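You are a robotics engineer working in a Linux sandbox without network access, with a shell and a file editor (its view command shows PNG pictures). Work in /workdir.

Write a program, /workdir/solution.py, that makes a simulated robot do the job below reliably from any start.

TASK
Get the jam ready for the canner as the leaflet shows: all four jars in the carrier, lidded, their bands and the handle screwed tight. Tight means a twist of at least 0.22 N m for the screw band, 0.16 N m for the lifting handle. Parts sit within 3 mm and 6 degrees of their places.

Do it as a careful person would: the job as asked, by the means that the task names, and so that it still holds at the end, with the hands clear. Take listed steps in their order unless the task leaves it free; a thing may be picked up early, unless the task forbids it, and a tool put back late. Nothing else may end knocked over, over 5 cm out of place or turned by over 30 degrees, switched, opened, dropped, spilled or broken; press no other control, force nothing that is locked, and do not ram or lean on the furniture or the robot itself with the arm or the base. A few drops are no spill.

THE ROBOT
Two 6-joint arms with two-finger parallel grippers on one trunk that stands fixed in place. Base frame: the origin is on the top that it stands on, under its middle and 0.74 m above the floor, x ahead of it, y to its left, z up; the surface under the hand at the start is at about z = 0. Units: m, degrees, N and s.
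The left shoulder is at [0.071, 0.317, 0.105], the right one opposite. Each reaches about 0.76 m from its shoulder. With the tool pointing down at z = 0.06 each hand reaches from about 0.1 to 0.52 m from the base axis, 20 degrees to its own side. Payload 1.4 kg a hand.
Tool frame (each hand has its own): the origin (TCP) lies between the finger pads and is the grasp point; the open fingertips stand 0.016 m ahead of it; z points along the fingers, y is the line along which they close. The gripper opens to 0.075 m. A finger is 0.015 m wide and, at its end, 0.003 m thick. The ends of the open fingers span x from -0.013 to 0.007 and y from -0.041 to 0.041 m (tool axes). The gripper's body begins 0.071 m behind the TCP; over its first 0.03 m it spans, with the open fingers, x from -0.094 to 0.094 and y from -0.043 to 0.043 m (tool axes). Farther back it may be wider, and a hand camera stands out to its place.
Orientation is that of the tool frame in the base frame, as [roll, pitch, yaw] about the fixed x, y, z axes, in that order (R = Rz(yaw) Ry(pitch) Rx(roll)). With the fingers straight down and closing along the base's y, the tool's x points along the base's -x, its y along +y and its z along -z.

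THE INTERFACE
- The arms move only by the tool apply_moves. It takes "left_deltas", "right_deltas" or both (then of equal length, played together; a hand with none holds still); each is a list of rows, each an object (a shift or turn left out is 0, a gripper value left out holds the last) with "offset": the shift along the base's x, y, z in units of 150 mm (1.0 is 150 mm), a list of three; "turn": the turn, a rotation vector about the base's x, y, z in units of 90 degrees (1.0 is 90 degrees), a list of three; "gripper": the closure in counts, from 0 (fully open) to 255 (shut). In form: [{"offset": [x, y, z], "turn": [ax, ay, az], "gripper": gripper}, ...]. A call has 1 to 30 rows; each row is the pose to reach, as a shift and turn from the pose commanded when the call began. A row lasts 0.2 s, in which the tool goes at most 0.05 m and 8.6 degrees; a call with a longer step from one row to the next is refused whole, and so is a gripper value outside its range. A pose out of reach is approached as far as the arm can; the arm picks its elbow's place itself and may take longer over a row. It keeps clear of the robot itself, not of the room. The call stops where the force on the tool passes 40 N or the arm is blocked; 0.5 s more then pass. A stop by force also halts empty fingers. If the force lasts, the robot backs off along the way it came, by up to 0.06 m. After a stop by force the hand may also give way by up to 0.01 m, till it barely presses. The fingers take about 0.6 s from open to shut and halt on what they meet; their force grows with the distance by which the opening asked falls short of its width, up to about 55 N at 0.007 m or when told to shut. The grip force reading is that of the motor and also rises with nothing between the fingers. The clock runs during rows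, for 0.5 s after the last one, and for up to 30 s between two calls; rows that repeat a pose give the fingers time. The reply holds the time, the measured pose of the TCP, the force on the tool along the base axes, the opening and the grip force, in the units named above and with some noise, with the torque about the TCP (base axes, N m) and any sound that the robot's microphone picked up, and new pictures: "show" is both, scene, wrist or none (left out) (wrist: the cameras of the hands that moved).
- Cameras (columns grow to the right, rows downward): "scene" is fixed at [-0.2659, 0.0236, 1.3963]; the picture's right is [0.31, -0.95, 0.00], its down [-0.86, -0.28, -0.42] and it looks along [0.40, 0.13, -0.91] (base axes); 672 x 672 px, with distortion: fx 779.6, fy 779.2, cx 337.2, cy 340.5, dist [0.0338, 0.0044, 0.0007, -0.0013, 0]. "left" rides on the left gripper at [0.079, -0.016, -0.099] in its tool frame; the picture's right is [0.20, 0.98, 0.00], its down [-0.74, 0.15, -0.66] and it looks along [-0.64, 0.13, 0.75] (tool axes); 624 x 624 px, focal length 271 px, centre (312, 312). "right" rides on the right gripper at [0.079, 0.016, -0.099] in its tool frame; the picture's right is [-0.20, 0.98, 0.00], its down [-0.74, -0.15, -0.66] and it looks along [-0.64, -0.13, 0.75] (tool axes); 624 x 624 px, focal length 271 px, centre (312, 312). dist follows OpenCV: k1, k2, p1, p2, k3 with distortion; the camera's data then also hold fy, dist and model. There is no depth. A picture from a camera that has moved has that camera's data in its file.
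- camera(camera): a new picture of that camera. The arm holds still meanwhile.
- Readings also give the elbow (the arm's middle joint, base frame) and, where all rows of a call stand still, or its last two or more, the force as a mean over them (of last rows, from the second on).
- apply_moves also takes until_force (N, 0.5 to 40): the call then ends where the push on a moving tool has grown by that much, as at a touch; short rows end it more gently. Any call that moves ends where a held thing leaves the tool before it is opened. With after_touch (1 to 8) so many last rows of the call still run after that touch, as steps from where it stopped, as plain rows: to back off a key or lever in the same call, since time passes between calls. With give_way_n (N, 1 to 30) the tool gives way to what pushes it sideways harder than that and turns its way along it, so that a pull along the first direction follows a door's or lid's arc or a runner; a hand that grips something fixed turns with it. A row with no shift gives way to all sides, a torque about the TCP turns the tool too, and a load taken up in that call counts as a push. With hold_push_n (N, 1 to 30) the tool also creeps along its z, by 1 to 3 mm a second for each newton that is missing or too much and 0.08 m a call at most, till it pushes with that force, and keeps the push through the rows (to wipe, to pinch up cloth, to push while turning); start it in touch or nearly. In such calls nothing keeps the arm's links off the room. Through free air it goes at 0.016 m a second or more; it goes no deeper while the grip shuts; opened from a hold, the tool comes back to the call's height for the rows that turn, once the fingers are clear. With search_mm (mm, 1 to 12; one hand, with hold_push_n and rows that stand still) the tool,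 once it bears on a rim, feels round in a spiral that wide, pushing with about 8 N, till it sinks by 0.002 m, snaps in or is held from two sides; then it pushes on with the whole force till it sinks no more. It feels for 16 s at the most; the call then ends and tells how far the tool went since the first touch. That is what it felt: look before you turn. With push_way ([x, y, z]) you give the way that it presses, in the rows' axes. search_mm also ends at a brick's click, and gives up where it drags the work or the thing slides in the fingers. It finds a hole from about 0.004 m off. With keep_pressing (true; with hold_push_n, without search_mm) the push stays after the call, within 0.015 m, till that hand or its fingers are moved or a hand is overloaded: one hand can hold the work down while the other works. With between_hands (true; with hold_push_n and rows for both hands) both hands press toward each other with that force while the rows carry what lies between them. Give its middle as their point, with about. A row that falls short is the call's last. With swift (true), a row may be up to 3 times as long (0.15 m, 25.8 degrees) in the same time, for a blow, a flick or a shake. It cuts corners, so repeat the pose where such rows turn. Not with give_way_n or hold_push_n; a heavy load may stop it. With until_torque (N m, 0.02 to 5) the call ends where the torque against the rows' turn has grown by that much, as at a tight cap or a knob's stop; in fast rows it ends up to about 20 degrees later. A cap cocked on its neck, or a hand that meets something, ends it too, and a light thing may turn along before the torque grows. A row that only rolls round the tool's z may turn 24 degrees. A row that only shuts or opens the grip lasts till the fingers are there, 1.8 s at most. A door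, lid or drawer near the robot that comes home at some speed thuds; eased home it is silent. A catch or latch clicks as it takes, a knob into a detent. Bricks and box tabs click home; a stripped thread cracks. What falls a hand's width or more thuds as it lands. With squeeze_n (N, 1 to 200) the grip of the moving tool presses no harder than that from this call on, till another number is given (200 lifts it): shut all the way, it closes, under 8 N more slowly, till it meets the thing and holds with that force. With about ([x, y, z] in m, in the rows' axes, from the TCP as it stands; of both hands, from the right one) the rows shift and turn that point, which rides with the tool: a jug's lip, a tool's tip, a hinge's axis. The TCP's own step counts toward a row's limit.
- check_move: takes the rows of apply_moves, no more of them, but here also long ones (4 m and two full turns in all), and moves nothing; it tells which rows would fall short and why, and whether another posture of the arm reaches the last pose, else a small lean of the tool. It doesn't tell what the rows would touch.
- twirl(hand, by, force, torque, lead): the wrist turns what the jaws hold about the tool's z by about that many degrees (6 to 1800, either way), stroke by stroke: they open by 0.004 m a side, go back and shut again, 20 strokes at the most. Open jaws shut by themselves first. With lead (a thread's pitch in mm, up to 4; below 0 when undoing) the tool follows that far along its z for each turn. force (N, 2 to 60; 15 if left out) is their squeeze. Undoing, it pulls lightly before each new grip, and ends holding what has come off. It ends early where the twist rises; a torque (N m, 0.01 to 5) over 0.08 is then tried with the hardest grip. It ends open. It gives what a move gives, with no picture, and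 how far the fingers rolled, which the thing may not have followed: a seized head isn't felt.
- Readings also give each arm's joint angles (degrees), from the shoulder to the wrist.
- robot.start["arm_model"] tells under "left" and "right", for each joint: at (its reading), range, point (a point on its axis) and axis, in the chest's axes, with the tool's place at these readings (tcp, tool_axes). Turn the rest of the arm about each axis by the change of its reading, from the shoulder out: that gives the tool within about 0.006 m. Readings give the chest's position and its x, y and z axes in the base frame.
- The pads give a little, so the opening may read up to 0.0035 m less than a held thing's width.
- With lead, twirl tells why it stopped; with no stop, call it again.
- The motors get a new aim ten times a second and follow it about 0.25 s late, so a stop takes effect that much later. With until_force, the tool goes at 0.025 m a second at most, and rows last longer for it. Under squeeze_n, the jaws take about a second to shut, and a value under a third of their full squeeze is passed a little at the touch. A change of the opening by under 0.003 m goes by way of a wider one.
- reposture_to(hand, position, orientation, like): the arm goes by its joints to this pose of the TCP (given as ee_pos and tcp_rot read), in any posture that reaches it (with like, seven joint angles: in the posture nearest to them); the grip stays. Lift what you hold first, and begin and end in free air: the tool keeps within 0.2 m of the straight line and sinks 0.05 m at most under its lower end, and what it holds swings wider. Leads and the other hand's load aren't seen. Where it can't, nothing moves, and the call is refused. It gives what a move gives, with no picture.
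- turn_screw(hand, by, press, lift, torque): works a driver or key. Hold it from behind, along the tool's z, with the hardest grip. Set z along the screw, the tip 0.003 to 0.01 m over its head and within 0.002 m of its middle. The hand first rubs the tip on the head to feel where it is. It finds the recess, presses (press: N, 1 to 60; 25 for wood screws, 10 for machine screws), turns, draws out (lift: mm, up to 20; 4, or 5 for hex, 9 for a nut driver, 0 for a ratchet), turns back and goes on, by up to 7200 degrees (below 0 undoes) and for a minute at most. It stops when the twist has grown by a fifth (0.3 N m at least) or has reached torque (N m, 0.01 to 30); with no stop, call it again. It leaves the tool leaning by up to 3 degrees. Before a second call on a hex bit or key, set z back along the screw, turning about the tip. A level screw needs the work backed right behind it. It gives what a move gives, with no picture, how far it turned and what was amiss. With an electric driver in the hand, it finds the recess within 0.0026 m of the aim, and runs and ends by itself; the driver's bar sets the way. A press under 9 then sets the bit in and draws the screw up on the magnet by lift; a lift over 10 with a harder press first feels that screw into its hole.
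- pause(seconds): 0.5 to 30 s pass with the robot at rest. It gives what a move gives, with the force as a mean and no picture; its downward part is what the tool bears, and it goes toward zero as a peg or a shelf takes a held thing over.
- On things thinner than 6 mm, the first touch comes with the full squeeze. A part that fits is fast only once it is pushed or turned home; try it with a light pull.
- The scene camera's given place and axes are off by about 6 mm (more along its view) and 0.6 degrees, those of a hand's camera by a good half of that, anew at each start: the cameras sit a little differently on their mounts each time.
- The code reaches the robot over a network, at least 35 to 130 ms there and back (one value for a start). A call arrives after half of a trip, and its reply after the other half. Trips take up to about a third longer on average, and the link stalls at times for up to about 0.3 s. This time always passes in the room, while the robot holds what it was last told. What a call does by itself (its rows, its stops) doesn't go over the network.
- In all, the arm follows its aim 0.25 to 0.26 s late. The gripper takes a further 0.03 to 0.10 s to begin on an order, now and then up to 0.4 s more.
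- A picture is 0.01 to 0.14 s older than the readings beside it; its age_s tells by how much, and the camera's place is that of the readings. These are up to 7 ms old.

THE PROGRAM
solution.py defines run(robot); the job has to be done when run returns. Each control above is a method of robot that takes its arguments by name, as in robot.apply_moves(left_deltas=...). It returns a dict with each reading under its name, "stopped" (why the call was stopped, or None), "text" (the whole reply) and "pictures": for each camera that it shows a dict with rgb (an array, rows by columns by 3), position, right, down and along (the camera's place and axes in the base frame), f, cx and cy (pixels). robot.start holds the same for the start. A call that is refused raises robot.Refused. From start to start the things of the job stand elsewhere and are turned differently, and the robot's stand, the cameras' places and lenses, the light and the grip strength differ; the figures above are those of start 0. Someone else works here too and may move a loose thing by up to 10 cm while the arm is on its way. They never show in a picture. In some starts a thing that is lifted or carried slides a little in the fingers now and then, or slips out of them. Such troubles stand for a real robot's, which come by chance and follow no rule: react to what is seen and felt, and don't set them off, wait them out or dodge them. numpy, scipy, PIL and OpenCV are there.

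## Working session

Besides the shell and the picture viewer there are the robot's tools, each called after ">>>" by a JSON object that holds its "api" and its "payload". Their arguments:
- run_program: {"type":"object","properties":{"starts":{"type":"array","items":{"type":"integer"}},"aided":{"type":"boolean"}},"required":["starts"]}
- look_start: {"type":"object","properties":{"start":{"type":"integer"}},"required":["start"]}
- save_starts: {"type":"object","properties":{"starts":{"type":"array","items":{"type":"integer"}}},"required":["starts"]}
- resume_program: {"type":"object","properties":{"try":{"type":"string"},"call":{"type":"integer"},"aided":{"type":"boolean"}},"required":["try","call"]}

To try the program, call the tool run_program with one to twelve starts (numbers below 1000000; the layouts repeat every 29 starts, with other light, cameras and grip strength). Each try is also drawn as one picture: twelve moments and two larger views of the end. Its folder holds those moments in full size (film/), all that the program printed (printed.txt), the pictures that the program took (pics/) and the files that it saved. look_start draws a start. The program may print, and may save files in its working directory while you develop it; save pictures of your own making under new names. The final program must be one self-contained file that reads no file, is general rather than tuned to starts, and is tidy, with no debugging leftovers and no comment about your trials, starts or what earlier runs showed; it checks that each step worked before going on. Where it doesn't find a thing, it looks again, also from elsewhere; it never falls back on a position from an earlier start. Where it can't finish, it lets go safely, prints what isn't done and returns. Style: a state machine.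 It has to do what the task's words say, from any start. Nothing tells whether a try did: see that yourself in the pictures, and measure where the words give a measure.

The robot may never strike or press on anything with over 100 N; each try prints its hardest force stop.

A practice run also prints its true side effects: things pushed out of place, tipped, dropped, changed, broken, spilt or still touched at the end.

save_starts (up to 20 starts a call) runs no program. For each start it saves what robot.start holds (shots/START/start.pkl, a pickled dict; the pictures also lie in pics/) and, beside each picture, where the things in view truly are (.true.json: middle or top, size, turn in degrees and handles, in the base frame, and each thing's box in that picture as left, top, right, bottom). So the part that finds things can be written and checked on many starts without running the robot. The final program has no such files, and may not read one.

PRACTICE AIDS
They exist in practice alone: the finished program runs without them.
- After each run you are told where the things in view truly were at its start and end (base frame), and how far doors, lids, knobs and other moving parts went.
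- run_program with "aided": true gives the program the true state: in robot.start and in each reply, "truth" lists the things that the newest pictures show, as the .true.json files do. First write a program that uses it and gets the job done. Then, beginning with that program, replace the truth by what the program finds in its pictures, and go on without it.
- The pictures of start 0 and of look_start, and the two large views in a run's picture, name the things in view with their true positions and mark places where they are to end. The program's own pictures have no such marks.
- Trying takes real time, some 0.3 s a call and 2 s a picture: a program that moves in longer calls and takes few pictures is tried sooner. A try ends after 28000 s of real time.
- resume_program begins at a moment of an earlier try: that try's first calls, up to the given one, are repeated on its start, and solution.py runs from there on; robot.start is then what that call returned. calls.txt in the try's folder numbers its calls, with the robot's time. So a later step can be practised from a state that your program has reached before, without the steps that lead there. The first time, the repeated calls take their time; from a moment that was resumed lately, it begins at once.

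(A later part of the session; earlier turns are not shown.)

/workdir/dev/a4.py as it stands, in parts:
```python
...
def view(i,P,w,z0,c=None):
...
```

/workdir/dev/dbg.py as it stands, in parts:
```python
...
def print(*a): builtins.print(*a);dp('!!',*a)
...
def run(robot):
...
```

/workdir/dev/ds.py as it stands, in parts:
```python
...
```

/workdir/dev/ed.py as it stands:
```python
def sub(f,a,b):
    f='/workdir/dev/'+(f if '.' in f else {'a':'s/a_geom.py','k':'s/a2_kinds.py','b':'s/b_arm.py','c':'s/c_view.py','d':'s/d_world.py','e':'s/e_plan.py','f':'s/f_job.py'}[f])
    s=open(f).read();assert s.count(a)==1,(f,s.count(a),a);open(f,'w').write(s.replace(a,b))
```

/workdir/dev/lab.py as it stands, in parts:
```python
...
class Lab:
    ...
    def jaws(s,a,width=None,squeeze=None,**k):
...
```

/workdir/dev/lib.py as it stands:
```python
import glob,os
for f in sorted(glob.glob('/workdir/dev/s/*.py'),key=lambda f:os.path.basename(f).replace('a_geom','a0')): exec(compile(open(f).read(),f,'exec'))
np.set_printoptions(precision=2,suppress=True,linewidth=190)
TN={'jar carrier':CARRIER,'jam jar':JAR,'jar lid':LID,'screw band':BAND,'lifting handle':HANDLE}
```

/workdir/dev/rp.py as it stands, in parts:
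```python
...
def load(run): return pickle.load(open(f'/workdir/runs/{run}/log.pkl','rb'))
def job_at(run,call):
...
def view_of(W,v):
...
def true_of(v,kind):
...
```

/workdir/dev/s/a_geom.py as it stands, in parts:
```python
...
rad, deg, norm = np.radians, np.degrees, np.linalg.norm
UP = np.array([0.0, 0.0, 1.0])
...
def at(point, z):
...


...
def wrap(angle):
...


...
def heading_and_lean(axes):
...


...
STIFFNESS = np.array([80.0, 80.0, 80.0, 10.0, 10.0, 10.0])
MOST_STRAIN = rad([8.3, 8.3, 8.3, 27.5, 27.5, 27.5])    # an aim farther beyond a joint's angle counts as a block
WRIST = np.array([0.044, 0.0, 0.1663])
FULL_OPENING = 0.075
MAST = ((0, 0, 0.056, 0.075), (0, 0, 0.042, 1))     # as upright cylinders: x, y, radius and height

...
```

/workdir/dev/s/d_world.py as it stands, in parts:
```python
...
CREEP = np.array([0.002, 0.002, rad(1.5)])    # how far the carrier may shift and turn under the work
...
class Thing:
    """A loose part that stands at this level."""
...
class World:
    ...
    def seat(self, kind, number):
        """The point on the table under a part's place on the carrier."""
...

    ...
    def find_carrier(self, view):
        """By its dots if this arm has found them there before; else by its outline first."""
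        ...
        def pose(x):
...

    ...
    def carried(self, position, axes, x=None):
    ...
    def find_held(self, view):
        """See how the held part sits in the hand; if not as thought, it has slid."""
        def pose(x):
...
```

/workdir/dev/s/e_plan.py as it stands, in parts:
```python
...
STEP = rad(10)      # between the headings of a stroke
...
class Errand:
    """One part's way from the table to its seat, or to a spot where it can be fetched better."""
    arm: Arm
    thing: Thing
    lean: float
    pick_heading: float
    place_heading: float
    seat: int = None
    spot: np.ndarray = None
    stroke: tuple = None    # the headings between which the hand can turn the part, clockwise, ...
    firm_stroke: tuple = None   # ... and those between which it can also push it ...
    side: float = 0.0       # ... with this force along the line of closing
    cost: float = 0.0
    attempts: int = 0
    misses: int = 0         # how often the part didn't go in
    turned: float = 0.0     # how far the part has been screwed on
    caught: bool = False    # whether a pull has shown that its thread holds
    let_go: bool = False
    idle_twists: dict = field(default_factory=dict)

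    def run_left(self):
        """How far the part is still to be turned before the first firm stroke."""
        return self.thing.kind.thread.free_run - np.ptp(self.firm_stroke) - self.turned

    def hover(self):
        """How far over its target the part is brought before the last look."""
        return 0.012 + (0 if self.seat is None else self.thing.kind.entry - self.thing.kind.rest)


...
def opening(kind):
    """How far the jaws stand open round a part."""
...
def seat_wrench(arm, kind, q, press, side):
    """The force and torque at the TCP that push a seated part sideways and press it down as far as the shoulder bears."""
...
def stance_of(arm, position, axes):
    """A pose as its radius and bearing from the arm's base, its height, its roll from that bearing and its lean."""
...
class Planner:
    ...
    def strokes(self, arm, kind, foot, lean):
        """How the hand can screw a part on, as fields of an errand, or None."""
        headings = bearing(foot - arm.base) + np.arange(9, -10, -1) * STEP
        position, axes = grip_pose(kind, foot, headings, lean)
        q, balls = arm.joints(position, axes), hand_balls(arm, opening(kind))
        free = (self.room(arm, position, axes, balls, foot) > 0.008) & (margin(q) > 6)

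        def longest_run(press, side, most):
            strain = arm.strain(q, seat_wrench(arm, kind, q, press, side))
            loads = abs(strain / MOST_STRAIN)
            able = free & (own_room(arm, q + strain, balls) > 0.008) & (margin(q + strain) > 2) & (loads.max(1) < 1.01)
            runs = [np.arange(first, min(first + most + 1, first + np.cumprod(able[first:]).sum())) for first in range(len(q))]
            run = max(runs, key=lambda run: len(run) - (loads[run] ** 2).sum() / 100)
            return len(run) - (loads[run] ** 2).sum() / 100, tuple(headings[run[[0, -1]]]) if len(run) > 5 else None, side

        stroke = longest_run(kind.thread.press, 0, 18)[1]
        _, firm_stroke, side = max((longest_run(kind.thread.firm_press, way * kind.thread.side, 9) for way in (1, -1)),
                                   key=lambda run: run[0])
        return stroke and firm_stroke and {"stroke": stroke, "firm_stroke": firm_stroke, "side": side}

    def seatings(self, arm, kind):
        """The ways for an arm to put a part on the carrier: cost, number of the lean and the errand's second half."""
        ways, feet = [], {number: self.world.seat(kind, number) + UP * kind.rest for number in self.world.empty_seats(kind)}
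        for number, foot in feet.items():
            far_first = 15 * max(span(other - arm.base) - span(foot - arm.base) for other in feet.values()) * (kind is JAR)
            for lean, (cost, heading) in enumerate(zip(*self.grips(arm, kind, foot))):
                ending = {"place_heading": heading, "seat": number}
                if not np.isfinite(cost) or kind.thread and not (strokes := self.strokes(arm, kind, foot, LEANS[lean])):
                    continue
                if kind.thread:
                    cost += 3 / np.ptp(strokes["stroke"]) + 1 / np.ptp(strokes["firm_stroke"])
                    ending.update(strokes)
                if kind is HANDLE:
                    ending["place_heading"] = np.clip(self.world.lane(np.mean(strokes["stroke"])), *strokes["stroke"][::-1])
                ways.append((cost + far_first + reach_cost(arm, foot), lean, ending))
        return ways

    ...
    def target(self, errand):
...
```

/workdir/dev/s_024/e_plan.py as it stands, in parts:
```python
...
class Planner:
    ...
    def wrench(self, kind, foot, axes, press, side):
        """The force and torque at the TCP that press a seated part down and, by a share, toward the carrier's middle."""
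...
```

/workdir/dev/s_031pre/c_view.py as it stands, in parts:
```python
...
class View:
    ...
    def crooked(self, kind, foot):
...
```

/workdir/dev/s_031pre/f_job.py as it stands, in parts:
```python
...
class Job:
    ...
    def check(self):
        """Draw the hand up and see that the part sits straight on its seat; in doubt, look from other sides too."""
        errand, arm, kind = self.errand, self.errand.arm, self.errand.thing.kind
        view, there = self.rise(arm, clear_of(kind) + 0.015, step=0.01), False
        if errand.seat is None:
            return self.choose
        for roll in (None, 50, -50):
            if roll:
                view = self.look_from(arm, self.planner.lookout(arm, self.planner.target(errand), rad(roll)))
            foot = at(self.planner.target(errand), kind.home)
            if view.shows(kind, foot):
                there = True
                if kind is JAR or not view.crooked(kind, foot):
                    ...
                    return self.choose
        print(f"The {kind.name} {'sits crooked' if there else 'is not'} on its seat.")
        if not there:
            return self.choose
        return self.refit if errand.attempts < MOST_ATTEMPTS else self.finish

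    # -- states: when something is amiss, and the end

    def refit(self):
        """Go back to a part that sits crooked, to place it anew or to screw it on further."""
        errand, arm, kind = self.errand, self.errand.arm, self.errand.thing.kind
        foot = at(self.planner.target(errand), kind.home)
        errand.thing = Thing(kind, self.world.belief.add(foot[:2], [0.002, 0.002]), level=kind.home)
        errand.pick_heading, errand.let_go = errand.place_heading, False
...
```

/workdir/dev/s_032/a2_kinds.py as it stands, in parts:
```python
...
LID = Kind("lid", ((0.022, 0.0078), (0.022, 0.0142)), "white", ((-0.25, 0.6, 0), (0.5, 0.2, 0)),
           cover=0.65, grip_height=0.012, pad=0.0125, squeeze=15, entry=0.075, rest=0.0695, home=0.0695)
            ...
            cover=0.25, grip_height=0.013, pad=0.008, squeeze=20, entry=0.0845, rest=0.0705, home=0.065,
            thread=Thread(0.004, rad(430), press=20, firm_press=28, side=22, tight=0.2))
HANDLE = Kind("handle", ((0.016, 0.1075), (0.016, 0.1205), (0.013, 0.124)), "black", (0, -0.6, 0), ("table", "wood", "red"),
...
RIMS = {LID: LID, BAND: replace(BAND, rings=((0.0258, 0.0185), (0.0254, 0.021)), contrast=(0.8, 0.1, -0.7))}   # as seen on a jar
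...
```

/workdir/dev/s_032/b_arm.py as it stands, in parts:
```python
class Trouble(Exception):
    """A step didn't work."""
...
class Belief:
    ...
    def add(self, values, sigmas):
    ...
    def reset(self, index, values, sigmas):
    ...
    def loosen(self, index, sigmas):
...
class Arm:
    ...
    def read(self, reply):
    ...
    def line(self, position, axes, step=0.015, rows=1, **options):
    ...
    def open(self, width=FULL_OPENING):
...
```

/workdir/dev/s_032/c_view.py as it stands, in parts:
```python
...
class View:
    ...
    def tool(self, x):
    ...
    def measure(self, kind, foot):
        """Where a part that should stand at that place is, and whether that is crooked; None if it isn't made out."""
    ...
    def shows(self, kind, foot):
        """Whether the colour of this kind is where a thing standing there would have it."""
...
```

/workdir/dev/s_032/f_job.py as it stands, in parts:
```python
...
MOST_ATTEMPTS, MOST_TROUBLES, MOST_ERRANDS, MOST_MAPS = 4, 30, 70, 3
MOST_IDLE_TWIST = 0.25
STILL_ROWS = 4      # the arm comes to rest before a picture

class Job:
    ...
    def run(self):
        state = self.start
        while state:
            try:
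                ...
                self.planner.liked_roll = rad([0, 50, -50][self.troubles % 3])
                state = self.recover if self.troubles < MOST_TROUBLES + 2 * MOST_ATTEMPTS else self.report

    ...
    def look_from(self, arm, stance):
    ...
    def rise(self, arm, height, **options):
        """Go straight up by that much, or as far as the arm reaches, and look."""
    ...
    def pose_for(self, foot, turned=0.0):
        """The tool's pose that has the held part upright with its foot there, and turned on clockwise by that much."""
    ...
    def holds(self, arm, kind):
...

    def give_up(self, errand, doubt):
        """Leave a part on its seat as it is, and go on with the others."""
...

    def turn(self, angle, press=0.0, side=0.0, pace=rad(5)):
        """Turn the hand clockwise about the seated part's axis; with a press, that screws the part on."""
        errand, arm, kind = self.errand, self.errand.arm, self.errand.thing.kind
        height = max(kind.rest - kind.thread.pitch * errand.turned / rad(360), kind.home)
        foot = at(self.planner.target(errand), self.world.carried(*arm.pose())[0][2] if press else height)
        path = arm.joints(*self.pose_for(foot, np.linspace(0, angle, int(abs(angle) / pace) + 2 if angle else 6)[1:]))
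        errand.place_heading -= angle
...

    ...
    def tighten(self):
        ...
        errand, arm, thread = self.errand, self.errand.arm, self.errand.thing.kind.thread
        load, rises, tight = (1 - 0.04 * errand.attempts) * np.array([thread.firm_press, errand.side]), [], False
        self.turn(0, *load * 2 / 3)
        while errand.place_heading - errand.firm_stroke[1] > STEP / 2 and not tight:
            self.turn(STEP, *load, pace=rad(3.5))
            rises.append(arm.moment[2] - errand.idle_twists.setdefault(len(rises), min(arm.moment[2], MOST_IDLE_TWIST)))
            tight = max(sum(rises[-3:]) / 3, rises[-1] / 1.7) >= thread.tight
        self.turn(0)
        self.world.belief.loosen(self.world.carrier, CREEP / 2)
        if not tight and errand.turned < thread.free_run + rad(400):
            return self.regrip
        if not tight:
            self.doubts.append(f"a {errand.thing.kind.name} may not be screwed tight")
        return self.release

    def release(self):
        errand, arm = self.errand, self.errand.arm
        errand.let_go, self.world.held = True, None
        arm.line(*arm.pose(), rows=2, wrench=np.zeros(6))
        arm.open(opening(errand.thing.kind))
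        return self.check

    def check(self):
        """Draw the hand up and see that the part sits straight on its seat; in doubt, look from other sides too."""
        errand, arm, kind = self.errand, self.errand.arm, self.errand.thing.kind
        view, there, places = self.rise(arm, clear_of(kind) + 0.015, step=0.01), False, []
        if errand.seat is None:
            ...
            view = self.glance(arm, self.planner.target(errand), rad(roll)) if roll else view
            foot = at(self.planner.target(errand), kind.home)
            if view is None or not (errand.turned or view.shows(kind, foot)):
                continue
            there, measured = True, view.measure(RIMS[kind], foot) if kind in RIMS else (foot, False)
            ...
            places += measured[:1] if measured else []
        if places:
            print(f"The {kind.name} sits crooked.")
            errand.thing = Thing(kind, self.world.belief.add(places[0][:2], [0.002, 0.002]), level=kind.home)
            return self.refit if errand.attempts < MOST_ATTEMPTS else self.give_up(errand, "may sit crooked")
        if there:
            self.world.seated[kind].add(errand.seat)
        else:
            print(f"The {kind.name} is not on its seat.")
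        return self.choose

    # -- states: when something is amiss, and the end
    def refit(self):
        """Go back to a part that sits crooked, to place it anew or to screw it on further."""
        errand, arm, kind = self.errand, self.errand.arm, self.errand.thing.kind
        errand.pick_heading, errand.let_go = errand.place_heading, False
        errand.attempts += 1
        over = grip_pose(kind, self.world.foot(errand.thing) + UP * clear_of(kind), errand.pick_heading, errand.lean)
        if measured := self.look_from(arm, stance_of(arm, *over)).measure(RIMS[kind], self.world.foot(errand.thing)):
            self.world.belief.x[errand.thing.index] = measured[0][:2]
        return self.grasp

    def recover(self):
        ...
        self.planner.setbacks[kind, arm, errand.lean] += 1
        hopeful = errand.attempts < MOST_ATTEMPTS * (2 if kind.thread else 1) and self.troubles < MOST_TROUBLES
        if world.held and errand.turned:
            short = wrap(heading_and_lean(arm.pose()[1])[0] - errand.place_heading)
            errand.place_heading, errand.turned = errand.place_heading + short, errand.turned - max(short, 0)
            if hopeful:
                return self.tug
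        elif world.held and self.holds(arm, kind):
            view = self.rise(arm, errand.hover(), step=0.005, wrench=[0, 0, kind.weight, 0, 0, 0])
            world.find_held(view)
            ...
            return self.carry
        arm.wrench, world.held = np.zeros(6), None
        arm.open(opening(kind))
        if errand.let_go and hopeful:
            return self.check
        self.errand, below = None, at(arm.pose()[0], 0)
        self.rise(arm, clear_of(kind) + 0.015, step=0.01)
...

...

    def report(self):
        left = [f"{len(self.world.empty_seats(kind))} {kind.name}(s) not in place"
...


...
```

```bash
cd /workdir/dev; python - <<'P'
from ed import sub
sub('a','''MOST_STRAIN = rad([8.3, 8.3, 8.3, 27.5, 27.5, 27.5])    # an aim farther beyond a joint's angle counts as a block
''','''MOST_STRAIN = rad([8.8, 8.8, 8.8, 27.5, 27.5, 27.5])    # an aim farther beyond a joint's angle counts as a block, ...
MOST_LAG, LAG_PER_NEWTON = 0.045, 0.0036                # ... and so does one farther beyond the TCP
''')
sub('a','(0, 0, 0.042, 1))','(0, 0, 0.045, 1))')
sub('k','firm_press=28, side=22,','firm_press=29, side=21.5,')
sub('e','''            strain = arm.strain(q, seat_wrench(arm, kind, q, press, side))
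            loads = abs(strain / MOST_STRAIN)
''','''            wrench = seat_wrench(arm, kind, q, press, side)
            strain, most_lag = arm.strain(q, wrench), MOST_LAG + LAG_PER_NEWTON * norm(wrench[:, :3], axis=1)
            loads = np.c_[abs(strain / MOST_STRAIN), norm(arm.pose(q + strain)[0] - position, axis=1) / most_lag]
''')
sub('e','''        _, firm_stroke, side = max((longest_run(kind.thread.firm_press, way * kind.thread.side, 9) for way in (1, -1)),
                                   key=lambda run: run[0])
''','''        firm_runs = [longest_run(kind.thread.firm_press, share * kind.thread.side, 9) for share in (1, -1, 0.85, -0.85)]
        _, firm_stroke, side = max(firm_runs, key=lambda run: run[0] + 1.5 * abs(run[2]) if run[1] else -1)
''')
sub('e','''                    cost += 3 / np.ptp(strokes["stroke"]) + 1 / np.ptp(strokes["firm_stroke"])
''','''                    cost += 3 / np.ptp(strokes["stroke"]) + 1 / np.ptp(strokes["firm_stroke"])
                    cost += (kind.thread.side - abs(strokes["side"])) / 2
''')
sub('e','''    let_go: bool = False
''','''    tight: bool = False
    let_go: bool = False
''')
sub('e','''    def hover(self):''','''    def level(self):
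        """The height of the seated part's foot, as far as it has been screwed down."""
        kind = self.thing.kind
        return max(kind.rest - kind.thread.pitch * self.turned / rad(360), kind.home) if self.turned else kind.rest

    def overrun(self):
        """Whether the part has been turned far beyond where it should have come tight."""
        return self.turned and self.turned > self.thing.kind.thread.free_run + rad(400)

    def hover(self):''')
sub('f','''        state = self.start
''','''        state, last_resorts = self.start, iter([self.set_down, self.withdraw, self.report])
''')
sub('f','''2 * MOST_ATTEMPTS else self.report''','''2 * MOST_ATTEMPTS else next(last_resorts)''')
sub('f','''    def give_up(self, errand, doubt):''','''    def open_gently(self, arm, width):
        """Stop pressing, and only then open the jaws."""
        self.world.held = None
        arm.line(*arm.pose(), rows=2, wrench=np.zeros(6))
        arm.open(width)

    def off_seat(self):
        """How far the held part is beside its target."""
        return at(self.world.carried(*self.errand.arm.pose())[0] - self.planner.target(self.errand), 0)

    def give_up(self, errand, doubt):''')
sub('f','''        height = max(kind.rest - kind.thread.pitch * errand.turned / rad(360), kind.home)
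        foot = at(self.planner.target(errand), self.world.carried(*arm.pose())[0][2] if press else height)
''','''        foot = at(self.planner.target(errand), self.world.carried(*arm.pose())[0][2] if press else errand.level())
''')
sub('f','''        load, rises, tight = (1 - 0.04 * errand.attempts) * np.array([thread.firm_press, errand.side]), [], False
        self.turn(0, *load * 2 / 3)
        while errand.place_heading - errand.firm_stroke[1] > STEP / 2 and not tight:
            self.turn(STEP, *load, pace=rad(3.5))
            rises.append(arm.moment[2] - errand.idle_twists.setdefault(len(rises), min(arm.moment[2], MOST_IDLE_TWIST)))
            tight = max(sum(rises[-3:]) / 3, rises[-1] / 1.7) >= thread.tight
        self.turn(0)
        self.world.belief.loosen(self.world.carrier, CREEP / 2)
        if not tight and errand.turned < thread.free_run + rad(400):
            return self.regrip
        if not tight:
            self.doubts.append(f"a {errand.thing.kind.name} may not be screwed tight")
        return self.release

    def release(self):
        errand, arm = self.errand, self.errand.arm
        errand.let_go, self.world.held = True, None
        arm.line(*arm.pose(), rows=2, wrench=np.zeros(6))
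        arm.open(opening(errand.thing.kind))
        return self.check
''','''        self.world.belief.loosen(self.world.carrier, CREEP / 2)
        self.turn(0, 0.8 * thread.firm_press, 0.6 * errand.side)
        rises = []
        while (step := round((errand.place_heading - errand.firm_stroke[1]) / STEP)) > 0 and not errand.tight:
            self.turn(STEP, thread.firm_press, errand.side, pace=rad(3.5))
            rises.append(arm.moment[2] - errand.idle_twists.setdefault(step, min(arm.moment[2], MOST_IDLE_TWIST)))
            errand.tight = max(sum(rises[-3:]) / 3, rises[-1] / 1.7) >= thread.tight
        self.turn(0, 0.8 * thread.firm_press)   # the side push goes first: without the press it would shift the carrier
        self.turn(0)
        if norm(self.off_seat()) > MOST_SLIDE:
            raise Trouble("the carrier has slid")
        return self.release if errand.tight or errand.overrun() else self.regrip

    def release(self):
        self.errand.let_go = True
        self.open_gently(self.errand.arm, opening(self.errand.thing.kind))
        return self.check
''')
sub('f','MOST_IDLE_TWIST = 0.25\n','MOST_IDLE_TWIST, MOST_SLIDE = 0.25, 0.008\n')
sub('f','''            foot = at(self.planner.target(errand), kind.home)
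            if view is None or not (errand.turned or view.shows(kind, foot)):
''','''            foot = at(self.planner.target(errand), kind.home if errand.tight else errand.level())
            if view is None or not (errand.tight or view.shows(kind, foot)):
''')
sub('f','''        if places:
            print(f"The {kind.name} sits crooked.")
            errand.thing = Thing(kind, self.world.belief.add(places[0][:2], [0.002, 0.002]), level=kind.home)
            return self.refit if errand.attempts < MOST_ATTEMPTS else self.give_up(errand, "may sit crooked")
        if there:
            self.world.seated[kind].add(errand.seat)
        else:
            print(f"The {kind.name} is not on its seat.")
        return self.choose
''','''        if not there:
            print(f"The {kind.name} is not on its seat.")
        elif places or kind.thread and not errand.tight:
            doubt = "may sit crooked" if places else "may not be screwed tight"
            print(f"The {kind.name} {doubt}.")
            errand.thing = Thing(kind, self.world.belief.add([*places, foot][0][:2], [0.002, 0.002]), level=foot[2])
            return self.refit if self.hopeful() and not errand.overrun() else self.give_up(errand, doubt)
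        else:
            self.world.seated[kind].add(errand.seat)
        return self.choose
''')
sub('f','''        """Go back to a part that sits crooked, to place it anew or to screw it on further."""''','''        """Go back to a part that sits crooked or loose, to place it anew or to screw it on further."""''')
sub('f','''        errand.pick_heading, errand.let_go = errand.place_heading, False
''','''        errand.pick_heading, errand.let_go, errand.tight = errand.place_heading, False, False
''')
sub('f','''        if measured := self.look_from(arm, stance_of(arm, *over)).measure(RIMS[kind], self.world.foot(errand.thing)):
''','''        view = self.look_from(arm, stance_of(arm, *over))
        if kind in RIMS and (measured := view.measure(RIMS[kind], self.world.foot(errand.thing))):
''')
sub('f','''    def off_seat(self):''','''    def hopeful(self):
        """Whether the errand is worth another attempt."""
        return self.errand.attempts < MOST_ATTEMPTS * (2 if self.errand.thing.kind.thread else 1) and self.troubles < MOST_TROUBLES

    def off_seat(self):''')
sub('f','''        hopeful = errand.attempts < MOST_ATTEMPTS * (2 if kind.thread else 1) and self.troubles < MOST_TROUBLES
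        if world.held and errand.turned:
            short = wrap(heading_and_lean(arm.pose()[1])[0] - errand.place_heading)
            errand.place_heading, errand.turned = errand.place_heading + short, errand.turned - max(short, 0)
            if hopeful:
                return self.tug
        elif world.held and self.holds(arm, kind):
''','''        hopeful, holding = self.hopeful(), world.held and self.holds(arm, kind)
        if world.held and errand.turned:
            short = wrap(heading_and_lean(arm.pose()[1])[0] - errand.place_heading)
            errand.place_heading, errand.turned = errand.place_heading + short, max(errand.turned - max(short, 0), STEP)
            errand.side *= 0.94
            if holding and norm(self.off_seat()) > MOST_SLIDE:
                world.belief.x[world.carrier[:2]] += self.off_seat()[:2]
                world.belief.loosen(world.carrier, 2 * CREEP)
            elif holding and hopeful:
                return self.tighten if errand.idle_twists else self.tug
        elif holding:
''')
sub('f','''        arm.wrench, world.held = np.zeros(6), None
        arm.open(opening(kind))
        if errand.let_go and hopeful:
            return self.check
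''','''        self.open_gently(arm, opening(kind))
        if hopeful and (errand.let_go or errand.turned):
            return self.check
''')
sub('f','''    def report(self):''','''    def set_down(self):
        """When nothing else works: lower what the hand holds till it touches."""
        if self.world.held:
            position, axes = self.active.pose()
            self.active.line(position - UP * self.world.carried(position, axes)[0][2], axes, step=0.005, until_force=20)
        return self.withdraw

    def withdraw(self):
        if self.active:
            self.open_gently(self.active, FULL_OPENING)
            self.rise(self.active, 0.06)
        return self.report

    def report(self):''')
P
sed -n 120,200p dbg.py; ls ../runs/032_start12 | grep snap_02[3-6]; cat rp.py | head -40
```

```text
Arm.line=_ln2
_settle=Arm.settle
def _settle2(s,p,R,w):
    c=_G['calls'];e0=(s.pose()[0]-p)*1e3;_settle(s,p,R,w)
    if VERB or _G['calls']-c>3: dp('     settle',e0,'->',(s.pose()[0]-p)*1e3,deg(rotvec(s.pose()[1]@R.T)),_G['calls']-c)
Arm.settle=_settle2
def run(robot):
    spy=Spy(robot);_G['last']=robot.start
    try:
        if SNAP:
            _G['calls']=CALL0;job=unsnap(SNAP,spy);job.__dict__.setdefault('doubts',[]);first=getattr(job,FIRST);job.start=first
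            for a in job.world.arms: a.read(robot.start)
        else: job=Job(spy)
        _G['info']=lambda:(job.errand and job.errand.thing.kind.name,job.errand and job.errand.seat,job.world.held and job.world.held.name)
        if HOOK: HOOK(job)
        job.run()
    except Exception: dp(traceback.format_exc());raise
    finally: pickle.dump((_log,_G['views']),open('log.pkl','wb'));dp('END calls',_G['calls'],'time',_G['time'],'cpu',_time.process_time())
snap_0233_carry.b64
snap_0248_carry.b64
snap_0263_carry.b64
# helpers to replay logged views offline
exec(open('lib.py').read())
import pickle,types,base64,zlib,io,glob
_st=pickle.load(open('/workdir/shots/0/start.pkl','rb'))
def load(run): return pickle.load(open(f'/workdir/runs/{run}/log.pkl','rb'))
def job_at(run,call):
    f=[f for f in sorted(glob.glob(f'/workdir/runs/{run}/snap_*')) if int(f.split('snap_')[1][:4])<=call][-1]
    class U(pickle.Unpickler):
        def persistent_load(s,p): return None if p=='robot' else 'view' if p=='view' else globals()[p[1]] if p[0]=='cls' else globals()[p[1].upper()]
    return U(io.BytesIO(zlib.decompress(base64.b64decode(open(f).read())))).load()
def view_of(W,v):
    a=[a for a in W.arms if a.name==v['hand']][0];a.q=v['q'];a.slack=np.zeros(6);a.width=v['width'];a.mount=v['mount'];a.table_colour=v['table']
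    im=cv2.imdecode(v['jpg'],1);im=np.pad(im,((0,624-len(im)),(0,0),(0,0)))
    return View(a,dict(rgb=im,f=v['f'],cx=312,cy=312)),im
def true_of(v,kind):
    return [(np.array(t['centre'])-UP*{CARRIER:.013,JAR:.035,LID:.0075,BAND:.0105,HANDLE:.062}[kind],t['tilt'],t['yaw']) for t in v['truth'] if TN.get(t['name']) is kind]
```

```bash
cd /workdir/dev; python - <<'P'
from ed import sub
sub('e','''    caught: bool = False    # whether a pull has shown that its thread holds
    tight: bool = False
    let_go: bool = False
''','''    placed: bool = False    # whether it has been set down at its target
    caught: bool = False    # whether a pull has shown that its thread holds
    tight: bool = False
''')
sub('f','''        self.errand.let_go = True
''','')
sub('f','''        errand.pick_heading, errand.let_go, errand.tight = errand.place_heading, False, False
''','''        errand.pick_heading, errand.tight = errand.place_heading, False
''')
sub('f','''            raise Trouble(f"the {world.held.name} doesn't go in")
''','''            raise Trouble(f"the {world.held.name} doesn't go in")
        errand.placed = True
''')
sub('f','''        view = self.look_from(arm, stance_of(arm, *self.pose_for(planned + UP * errand.hover())))
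''','''        errand.placed = False
        view = self.look_from(arm, stance_of(arm, *self.pose_for(planned + UP * errand.hover())))
''')
sub('f','''            short = wrap(heading_and_lean(arm.pose()[1])[0] - errand.place_heading)
            errand.place_heading, errand.turned = errand.place_heading + short, max(errand.turned - max(short, 0), STEP)
''','''            heading = np.mean(errand.stroke) + wrap(heading_and_lean(arm.pose()[1])[0] - np.mean(errand.stroke))
            errand.place_heading, errand.turned = heading, errand.turned - max(heading - errand.place_heading, 0)
''')
sub('f','''        if hopeful and (errand.let_go or errand.turned):
''','''        if errand.placed and hopeful:
''')
sub('f','''        if errand.turned:
            return self.give_up(errand, "may not be screwed tight")
''','''        if errand.placed and errand.seat is not None:
            return self.give_up(errand, "may not sit right")
''')
P
cat > /tmp/lt.py <<'P'
import os;os.chdir('/workdir/dev');exec(open('rp.py').read());exec(open('s/f_job.py').read())
run='032_start12';log,views=load(run)
for call,snap in ((235,233),(249,248),(264,263)):
  for sig in (0,3,6,10):
    j=job_at(run,snap);W=j.world;v=[v for v in views if v['call']==call][0]
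    W.belief.reset(W.grip,np.r_[0,0,.0125,0,j.errand.lean,0],np.r_[0.002,0.0003,0.002,rad([0.6,max(sig,.6),0])])
    W.belief.x[:len(v['x'])][np.r_[W.arms[0].errors]]=v['x'][W.arms[0].errors]
    V,im=view_of(W,v);W.find_carrier(V);r=W.find_held(V);g=W.belief.x[W.grip];p,R=W.carried(*V.tool(W.belief.x))
    t=min(true_of(v,LID),key=lambda t:norm(t[0]-p))
    print(call,sig,r,g[:3]*1e3,deg(g[3:5]-[0,j.errand.lean]),'err',(p+R[:,2]*.0075-t[0]-UP*.0075)*1e3,'true tilt',t[1],'sd',deg(np.sqrt(W.belief.cov[W.grip[4],W.grip[4]])))
print()
# ordinary lids
for run in ('032_start60','032_start66','032_start71'):
  log,views=load(run)
  for v in views:
    if v['state']=='carry' and v['job'][0]=='lid':
      o=[]
      for sig in (0,6):
        j=job_at(run,v['call']-1);W=j.world
        if W.held is not LID: continue
        W.belief.loosen(W.grip[4:5],rad(sig))
        V,im=view_of(W,v);W.find_carrier(V);r=W.find_held(V);g=W.belief.x[W.grip];p,R=W.carried(*V.tool(W.belief.x))
        t=min(true_of(v,LID),key=lambda t:norm(t[0]-p))
        o+=[r,deg(g[4]-j.errand.lean).round(1),(p-t[0])*1e3]
      print(run,v['call'],*o,t[1])
P
python /tmp/lt.py
```

```text
235 0 True [-1.94  0.64 12.93] [-0.28  1.27] err [ 2.57  4.67 -3.12] true tilt 8 sd 0.6182846837357155
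235 3 True [-1.57  0.54 12.56] [-0.14  4.66] err [ 2.6   4.02 -2.74] true tilt 8 sd 1.0896233046620973
235 6 True [-1.52  0.53 12.51] [-0.12  5.16] err [ 2.6   3.93 -2.69] true tilt 8 sd 1.130649445522162
235 10 True [-1.5   0.52 12.5 ] [-0.12  5.28] err [ 2.6   3.9  -2.67] true tilt 8 sd 1.139753025743069
249 0 True [-2.    0.19 16.15] [0.18 0.79] err [ 3.71  5.51 -6.55] true tilt 12 sd 0.6064541911701093
249 3 True [-1.63  0.19 15.46] [0.12 2.65] err [ 3.64  4.98 -5.83] true tilt 12 sd 1.0551411957088104
249 6 True [-1.57  0.19 15.36] [0.11 2.91] err [ 3.63  4.91 -5.72] true tilt 12 sd 1.0975842386474102
249 10 True [-1.56  0.19 15.33] [0.1  2.97] err [ 3.63  4.89 -5.7 ] true tilt 12 sd 1.1072274846459509
264 0 True [-1.83  0.37 13.3 ] [-0.43  1.07] err [ 2.86  4.81 -4.86] true tilt 10 sd 0.6403341091072575
264 3 True [-1.54  0.33 12.61] [-0.35  4.94] err [ 2.83  4.21 -4.12] true tilt 10 sd 1.2473888470719692
264 6 True [-1.48  0.32 12.47] [-0.33  5.67] err [ 2.82  4.09 -3.98] true tilt 10 sd 1.3079067743346797
264 10 True [-1.47  0.32 12.44] [-0.33  5.85] err [ 2.82  4.06 -3.95] true tilt 10 sd 1.3212801515058308

032_start60 107 True -0.4 [-3.95 -2.85 -0.18] True -0.7 [-3.82 -2.9  -0.25] 0
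032_start60 124 True -0.4 [-4.21 -1.4  -0.06] True -0.7 [-4.12 -1.43 -0.11] 1
032_start60 146 True -0.8 [-2.41 -2.72 -1.71] True -1.0 [-2.36 -2.68 -1.74] 1
032_start60 166 True -0.5 [-5.57 -1.23  0.79] True -1.0 [-5.37 -1.25  0.7 ] 0
032_start60 184 True 0.6 [-3.05 -5.55 -0.57] True 0.8 [-3.09 -5.59 -0.54] 3
032_start60 208 True -0.3 [-4.31  0.3   0.32] True -0.5 [-4.21  0.29  0.27] 0
032_start66 139 True -0.2 [1.29 0.38 0.11] True 0.0 [1.19 0.4  0.16] 1
032_start66 156 True -0.6 [-0.11  0.11  0.45] True -0.6 [-0.08  0.11  0.43] 0
032_start66 172 True 0.0 [ 0.63 -0.44  0.38] True 0.2 [ 0.54 -0.45  0.43] 1
032_start66 189 True -0.2 [ 1.16 -1.58 -0.84] True -0.4 [ 1.2  -1.53 -0.88] 0
032_start66 210 True -1.0 [-1.24  0.27  2.28] True -4.1 [0.06 0.1  1.84] 0
032_start71 115 True -0.2 [ 3.92  1.58 -0.56] True -0.5 [ 4.08  1.58 -0.65] 1
032_start71 130 True -0.5 [ 3.64  1.74 -0.57] True -1.1 [ 3.86  1.77 -0.68] 1
032_start71 147 True -0.9 [ 1.    0.46 -1.59] True -1.4 [ 1.08  0.59 -1.68] 1
032_start71 166 True -0.1 [3.09 1.66 0.79] True -0.3 [3.18 1.71 0.73] 0
032_start71 182 True -0.3 [ 3.92  1.9  -2.22] True 1.0 [ 4.01  1.64 -2.05] 1
```

```bash
cd /workdir/dev; sed -i "s/out+=f\" {kind.name\[0\] if e.seat is not None else '>'}{e.arm.name\[0\].upper()}{deg(e.lean):.0f}\"+(f'\/{deg(e.stroke\[0\]-e.stroke\[1\]):.0f}' if e.stroke else '')/out+=f\" {kind.name[0] if e.seat is not None else '>'}{e.arm.name[0].upper()}{deg(e.lean):.0f}\"+(f'\/{deg(np.ptp(e.stroke)):.0f}\/{deg(np.ptp(e.firm_stroke)):.0f}\/{e.side:.0f}' if e.stroke else '')/" pl1.py; (timeout 560 python pl1.py 4,5,11,7,24,22,23,0,9,19,28,1,2,3 > /tmp/pa.txt &) ; timeout 560 python pl1.py 6,8,10,12,13,14,15,16,17,18,20,21,25,26,27 > /tmp/pb.txt; sleep 5; cat /tmp/pa.txt /tmp/pb.txt
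```

```text
4 13  jL15 jL15 jL8 jL8 lL15 lL22 lL22 >R15 lL15 bL15/180/90/22 bL15/180/90/-22 >R-12 bL8/180/90/22 >R8 >R15 bL8/180/60/-22 hL22/170/90/0 54s
5 13  jL15 jL15 jL15 >L15 jR22 lL15 lR15 lL15 lR22 bR15/180/80/22 >R15 bL15/180/80/-22 >R15 bL15/140/70/22 bR22/120/50/-22 hL29/120/90/0 47s
11 12  jL15 jL15 jL22 >L15 jR22 lR15 lL15 lR22 >R15 lL22 bL15/180/80/-22 bR15/180/80/-22 bR22/120/50/-22 >R15 bL22/120/50/22 (unknown) 43s
7 13  jL15 jL15 jL15 jL22 lL15 lL15 >R15 lL15 >R15 lL22 bL15/180/90/-22 bL22/180/80/-22 >R15 bL15/180/80/-22 >R15 bL22/140/60/22 hL22/140/90/0 45s
24 13  jL15 jL15 jL15 jL22 lL15 lL15 lL15 lL15 bL15/180/90/-22 >R15 bL15/180/90/-22 >R15 bL15/180/80/-22 >R15 bL15/160/70/22 hL22/140/90/0 46s
22 12  jL15 jL15 jL15 jL0 lL15 lL15 >R15 lL15 (unknown) bL15/180/80/-22 >R15 bL15/180/90/-22 bL29/140/60/-22 >R0 bL15/160/70/22 hL22/160/90/0 42s
23 13  jL15 jL15 jL8 >L15 jR15 lR15 lL15 lR15 >R15 lL15 bR15/180/90/22 bR15/180/80/-22 >R15 bL15/180/90/-22 >R29 bL15/180/80/-22 hL22/140/90/0 52s
0 13  jL15 jL15 jL15 jL8 lL15 lL8 >R15 lL15 >R0 lL15 bL15/180/90/22 bL15/180/90/-22 >R15 bL15/180/90/-22 bL29/160/60/-22 hL22/160/90/0 49s
9 13  jR15 jR15 jR15 jR15 lR15 lR15 lR15 >R-12 lR15 bR8/180/90/-22 bR15/180/90/-22 bR15/180/60/22 >R22 bR0/180/50/22 hR22/160/90/0 54s
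19 13  jR15 jR15 jR15 >L15 jR8 lR15 lR15 lR15 >R-24 lR15 bR15/180/90/22 bR15/180/90/22 bR8/180/60/22 bR15/180/60/22 hR22/170/90/0 58s
28 13  jL15 jL15 jL22 jL29 lL15 lL15 lL15 lL15 bL15/180/90/22 bL15/180/90/22 bL8/80/60/-22 >R15 bL8/80/50/-22 hL22/160/90/0 46s
6 13  jL15 jL15 jL22 jL0 lL15 lL15 >R15 lL15 >R8 lL15 bL15/180/90/22 bL15/180/90/-22 bL15/180/90/-22 >R15 bL8/180/90/22 hL15/180/90/0 44s
8 13  jL15 jL15 jL15 jL35 lL15 lL15 lL15 >R15 lL15 bL15/180/90/-22 bL15/180/90/-22 bL15/180/80/-22 bL15/180/80/22 hL15/180/90/0 37s
10 13  jL15 jL15 jL15 jL15 lL15 lL15 lL22 lL22 bL15/180/90/-22 bL15/180/90/-22 bL15/180/80/-22 >R15 bL15/180/80/-22 hL22/160/90/0 40s
12 13  jL15 jL15 jL15 jL22 lL15 lL15 lL15 >R22 lL15 bL15/180/90/22 bL15/180/90/-22 bL15/180/90/22 bL22/180/80/22 hL35/160/90/0 32s
13 13  jL15 jL15 jL15 jL22 lL15 lL15 >R15 lL15 >L-12 lL15 bL15/180/90/-22 bL8/180/90/22 bL22/180/70/-22 >R15 bL15/180/90/22 hL15/180/90/0 44s
14 13  jL15 jL15 jL15 jL22 lL15 lL15 lL8 >R15 lL15 bL15/180/90/-22 bL15/180/90/-22 >R15 bL15/180/80/-22 >R15 bL15/180/80/-22 hL22/160/90/0 46s
15 13  jL15 jL15 jL15 jL22 lL15 lL15 lL22 lL22 bL15/180/90/22 >R15 bL15/180/80/-22 >R15 bL15/180/90/22 >R22 bL15/180/80/-22 hL29/160/90/0 44s
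16 13  jR15 >L15 jR15 jR22 >L35 jR15 lR15 lR15 lR15 lR8 bR15/180/90/22 bR8/180/90/-22 bR15/180/90/22 bR8/180/90/-22 >L15 hR15/180/90/0 52s
17 13  jL15 jL15 jL15 jL29 lR15 lR15 lR15 >R0 lL15 bR15/180/90/22 bR15/180/80/22 bR8/180/80/-22 bL22/180/60/-22 hL15/180/90/0 52s
18 12  jL15 jL15 jL8 jL15 lL15 >R15 lL15 >R8 lL15 (unknown) bL15/180/90/-22 bL15/180/90/22 bL15/180/90/-22 >R15 bL15/180/80/-22 hL22/160/90/0 45s
20 13  jL15 jL15 jL15 jL22 lL15 lL15 >R15 lL15 >R-12 lL15 bL22/180/80/-22 >R15 bL8/180/90/22 >R15 bL15/180/90/22 >R15 bL8/180/60/-22 hL15/180/90/0 65s
21 13  jL15 jL15 jL15 jL22 lL15 lL15 >R15 lL15 >R15 lL15 bL15/180/90/22 bL15/180/90/-22 >R15 bL15/180/90/-22 >R29 bL15/180/90/22 hL35/160/90/0 48s
```

```bash
cd /workdir/dev; (timeout 400 python mock.py 3 0.04 0.15 1 > /tmp/ma.txt 2>&1; timeout 200 python pl1.py 1,2 >> /tmp/ma.txt ) & timeout 400 python mock.py 25 0.3 0.3 2 > /tmp/mb.txt 2>&1;  timeout 200 python pl1.py 26,27 >> /tmp/mb.txt; wait; cut -c1-250 /tmp/ma.txt; echo; cut -c1-250 /tmp/mb.txt
```

```text
calibrate: the left arm was stopped: force
calibrate: the left arm was stopped: force
calibrate: the left arm was stopped: force
calibrate: the left arm was stopped: force
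calibrate: the left arm was stopped: force
survey: the right arm was stopped: force
release: the left arm was stopped: force
approach: the left arm was stopped: force
approach: the left arm was stopped: force
carry: the left arm was stopped: force
place: the left arm was stopped: force
check: the left arm was stopped: force
carry: the left arm was stopped: force
recover: the left arm was stopped: force
place: the left arm was stopped: force
grasp: the left arm was stopped: force
release: the right arm was stopped: force
screw: the left arm was stopped: force
The band may not be screwed tight.
regrip: the left arm was stopped: force
release: the left arm was stopped: force
approach: the right arm was stopped: force
place: the right arm was stopped: force
tighten: the left arm was stopped: force
tighten: the left arm was stopped: force
screw: the left arm was stopped: force
The band may not be screwed tight.
grasp: the left arm was stopped: force
The band may not be screwed tight.
tighten: the left arm was stopped: force
place: the left arm was stopped: force
tighten: the left arm was stopped: force
lift: the left arm was stopped: force
Not done: 1 handle(s) not in place
586 {'recover': 30, 'choose': 23, 'approach': 22, 'grasp': 22, 'lift': 19, 'carry': 24, 'place': 22, 'release': 17, 'check': 21, 'engage': 5, 'screw': 9, 'refit': 3, 'tug': 8, 'regrip': 14, 'tighten': 13, 'finish': 1}
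1 13  jL15 jL15 jL15 jL8 lR15 lR15 lR15 >R15 lL15 bR15/180/80/22 bR15/120/80/-22 bL22/180/60/-22 bR15/170/70/-22 hL22/180/90/0 49s
2 13  jL15 jL15 jL15 jL8 lL15 lL22 >R15 lL15 lL29 bL15/180/90/-22 >R15 bL15/180/90/-22 >R15 bL15/180/80/-22 >R15 bL15/180/80/-22 hL35/160/90/0 56s

start: the left arm was stopped: force
calibrate: the left arm was stopped: force
calibrate: the left arm was stopped: force
recover: the left arm was stopped: force
calibrate: the left arm was stopped: force
seek_carrier: the left arm was stopped: force
calibrate: the left arm was stopped: force
calibrate: the right arm was stopped: force
calibrate: the right arm was stopped: force
seek_carrier: the right arm was stopped: force
recover: the right arm was stopped: force
calibrate: the left arm was stopped: force
seek_carrier: the left arm was stopped: force
calibrate: the left arm was stopped: force
recover: the left arm was stopped: force
recover: the left arm was stopped: force
seek_carrier: the left arm was stopped: force
seek_carrier: the left arm was stopped: force
calibrate: the left arm was stopped: force
recover: the left arm was stopped: force
recover: the left arm was stopped: force
recover: the left arm was stopped: force
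recover: the left arm was stopped: force
seek_carrier: the left arm was stopped: force
calibrate: the left arm was stopped: force
recover: the left arm was stopped: force
calibrate: the left arm was stopped: force
recover: the left arm was stopped: force
calibrate: the left arm was stopped: force
seek_carrier: the left arm was stopped: force
finish: the left arm was stopped: force
Not done: 4 jar(s) not in place, 4 lid(s) not in place, 4 band(s) not in place, 1 handle(s) not in place
112 {'recover': 31, 'finish': 2}
26 12  jL15 jL15 jL22 (unknown) lL15 lL15 >R15 lL15 >R0 lL15 bL15/180/90/-22 bL15/180/90/-22 >R15 bL15/180/80/-22 >R15 bL15/180/80/-22 hL22/160/90/0 50s
27 13  jL15 jL15 jL15 jL15 lR15 lR15 >R15 lL15 >R15 lL15 bL15/180/90/-22 bR15/160/70/-22 >R15 bL15/180/90/22 >R15 bL15/180/90/-22 hL15/180/90/0 58s
```

```bash
cd /workdir/dev; cat > /tmp/os.py <<'P'
import os,re;os.chdir('/workdir/dev');exec(open('rp.py').read());exec(open('s/f_job.py').read())
for run in sorted(glob.glob('/workdir/runs/032_*')):
    run=run.split('/')[-1];log,_=load(run);out=[]
    t=open(f'/workdir/runs/{run}/out.txt').read()
    ends=sorted([(int(c),s) for c,s in re.findall(r'\[(\d+) \d+s\] (tighten|recover)',t)])
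    for f in sorted(glob.glob(f'/workdir/runs/{run}/snap_*_tighten.b64')):
        c0=int(f.split('snap_')[1][:4]);j=job_at(run,c0);c1,s=next(e for e in ends if e[0]>c0)
        j.errand.arm.read(log[c1-1][2]);out.append(('*' if s=='recover' else '')+j.errand.thing.kind.name[0]+'%.1f'%(norm(j.off_seat())*1e3))
    print(run,*out)
P
python /tmp/os.py; cat x.py; ./build.sh dev x.py
```

```text
032_start12 b1.9 b1.9 b0.8 b2.4 b0.7 b0.5 b0.9 b1.2 h1.0 h1.2
032_start60 b2.8 b2.9 b3.8 b2.9 b3.3 b2.2 b3.8 b3.6 h2.1 h2.6
032_start62 b2.2 b0.8 b1.0 b1.7 b1.9 b3.5 b1.4 b3.2 b0.8 h2.0 h0.8
032_start66 b2.0 b1.8 b2.1 b2.5 b1.7 b3.2 b2.3 b3.3 h2.8 h2.7 h1.4
032_start69 b1.1 b0.6 b1.7 b2.8 *b5.1 *b5.1 *b6.7 *b6.7 *b7.1 *b8.0 *b9.2 *b9.7 *b1.4 *b1.6 *b2.0 *b1.7 *b1.8 *b1.2 b0.7 b4.2 h1.8 h3.9
032_start71 b1.4 b2.7 b1.3 b2.4 b0.8 b1.0 b0.7 b1.2 h3.3 h3.4
032_start74 b0.7 b2.4 b2.2 b2.0 b0.7 b2.7 b3.1 b1.9 h2.2 h2.0 h3.7
032_start76 b1.8 b2.5 b1.2 b1.2 b0.8 b0.5 b4.4 b6.1 h1.3 h2.2
032_start77 b2.2 b1.6 b1.8 b1.9 b1.3 b2.4 b0.9 b4.0 b48.4
032_start79 b2.5 b1.0 b1.1 b1.3 b1.6 b0.5 b2.0 b2.0 b2.1 h4.1 h4.3 h4.5
032_start83 b1.7 b0.8 b1.1 b1.3 b0.5 b0.6 b2.2 b1.0 h1.0 h2.1
032_start86 b1.8 b2.6 b3.6 b2.6 b1.4 b0.8 b1.9 b1.4 b1.0 h2.2 h3.9
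VERB=True;YAWS=True
1683 ../solution.py
```

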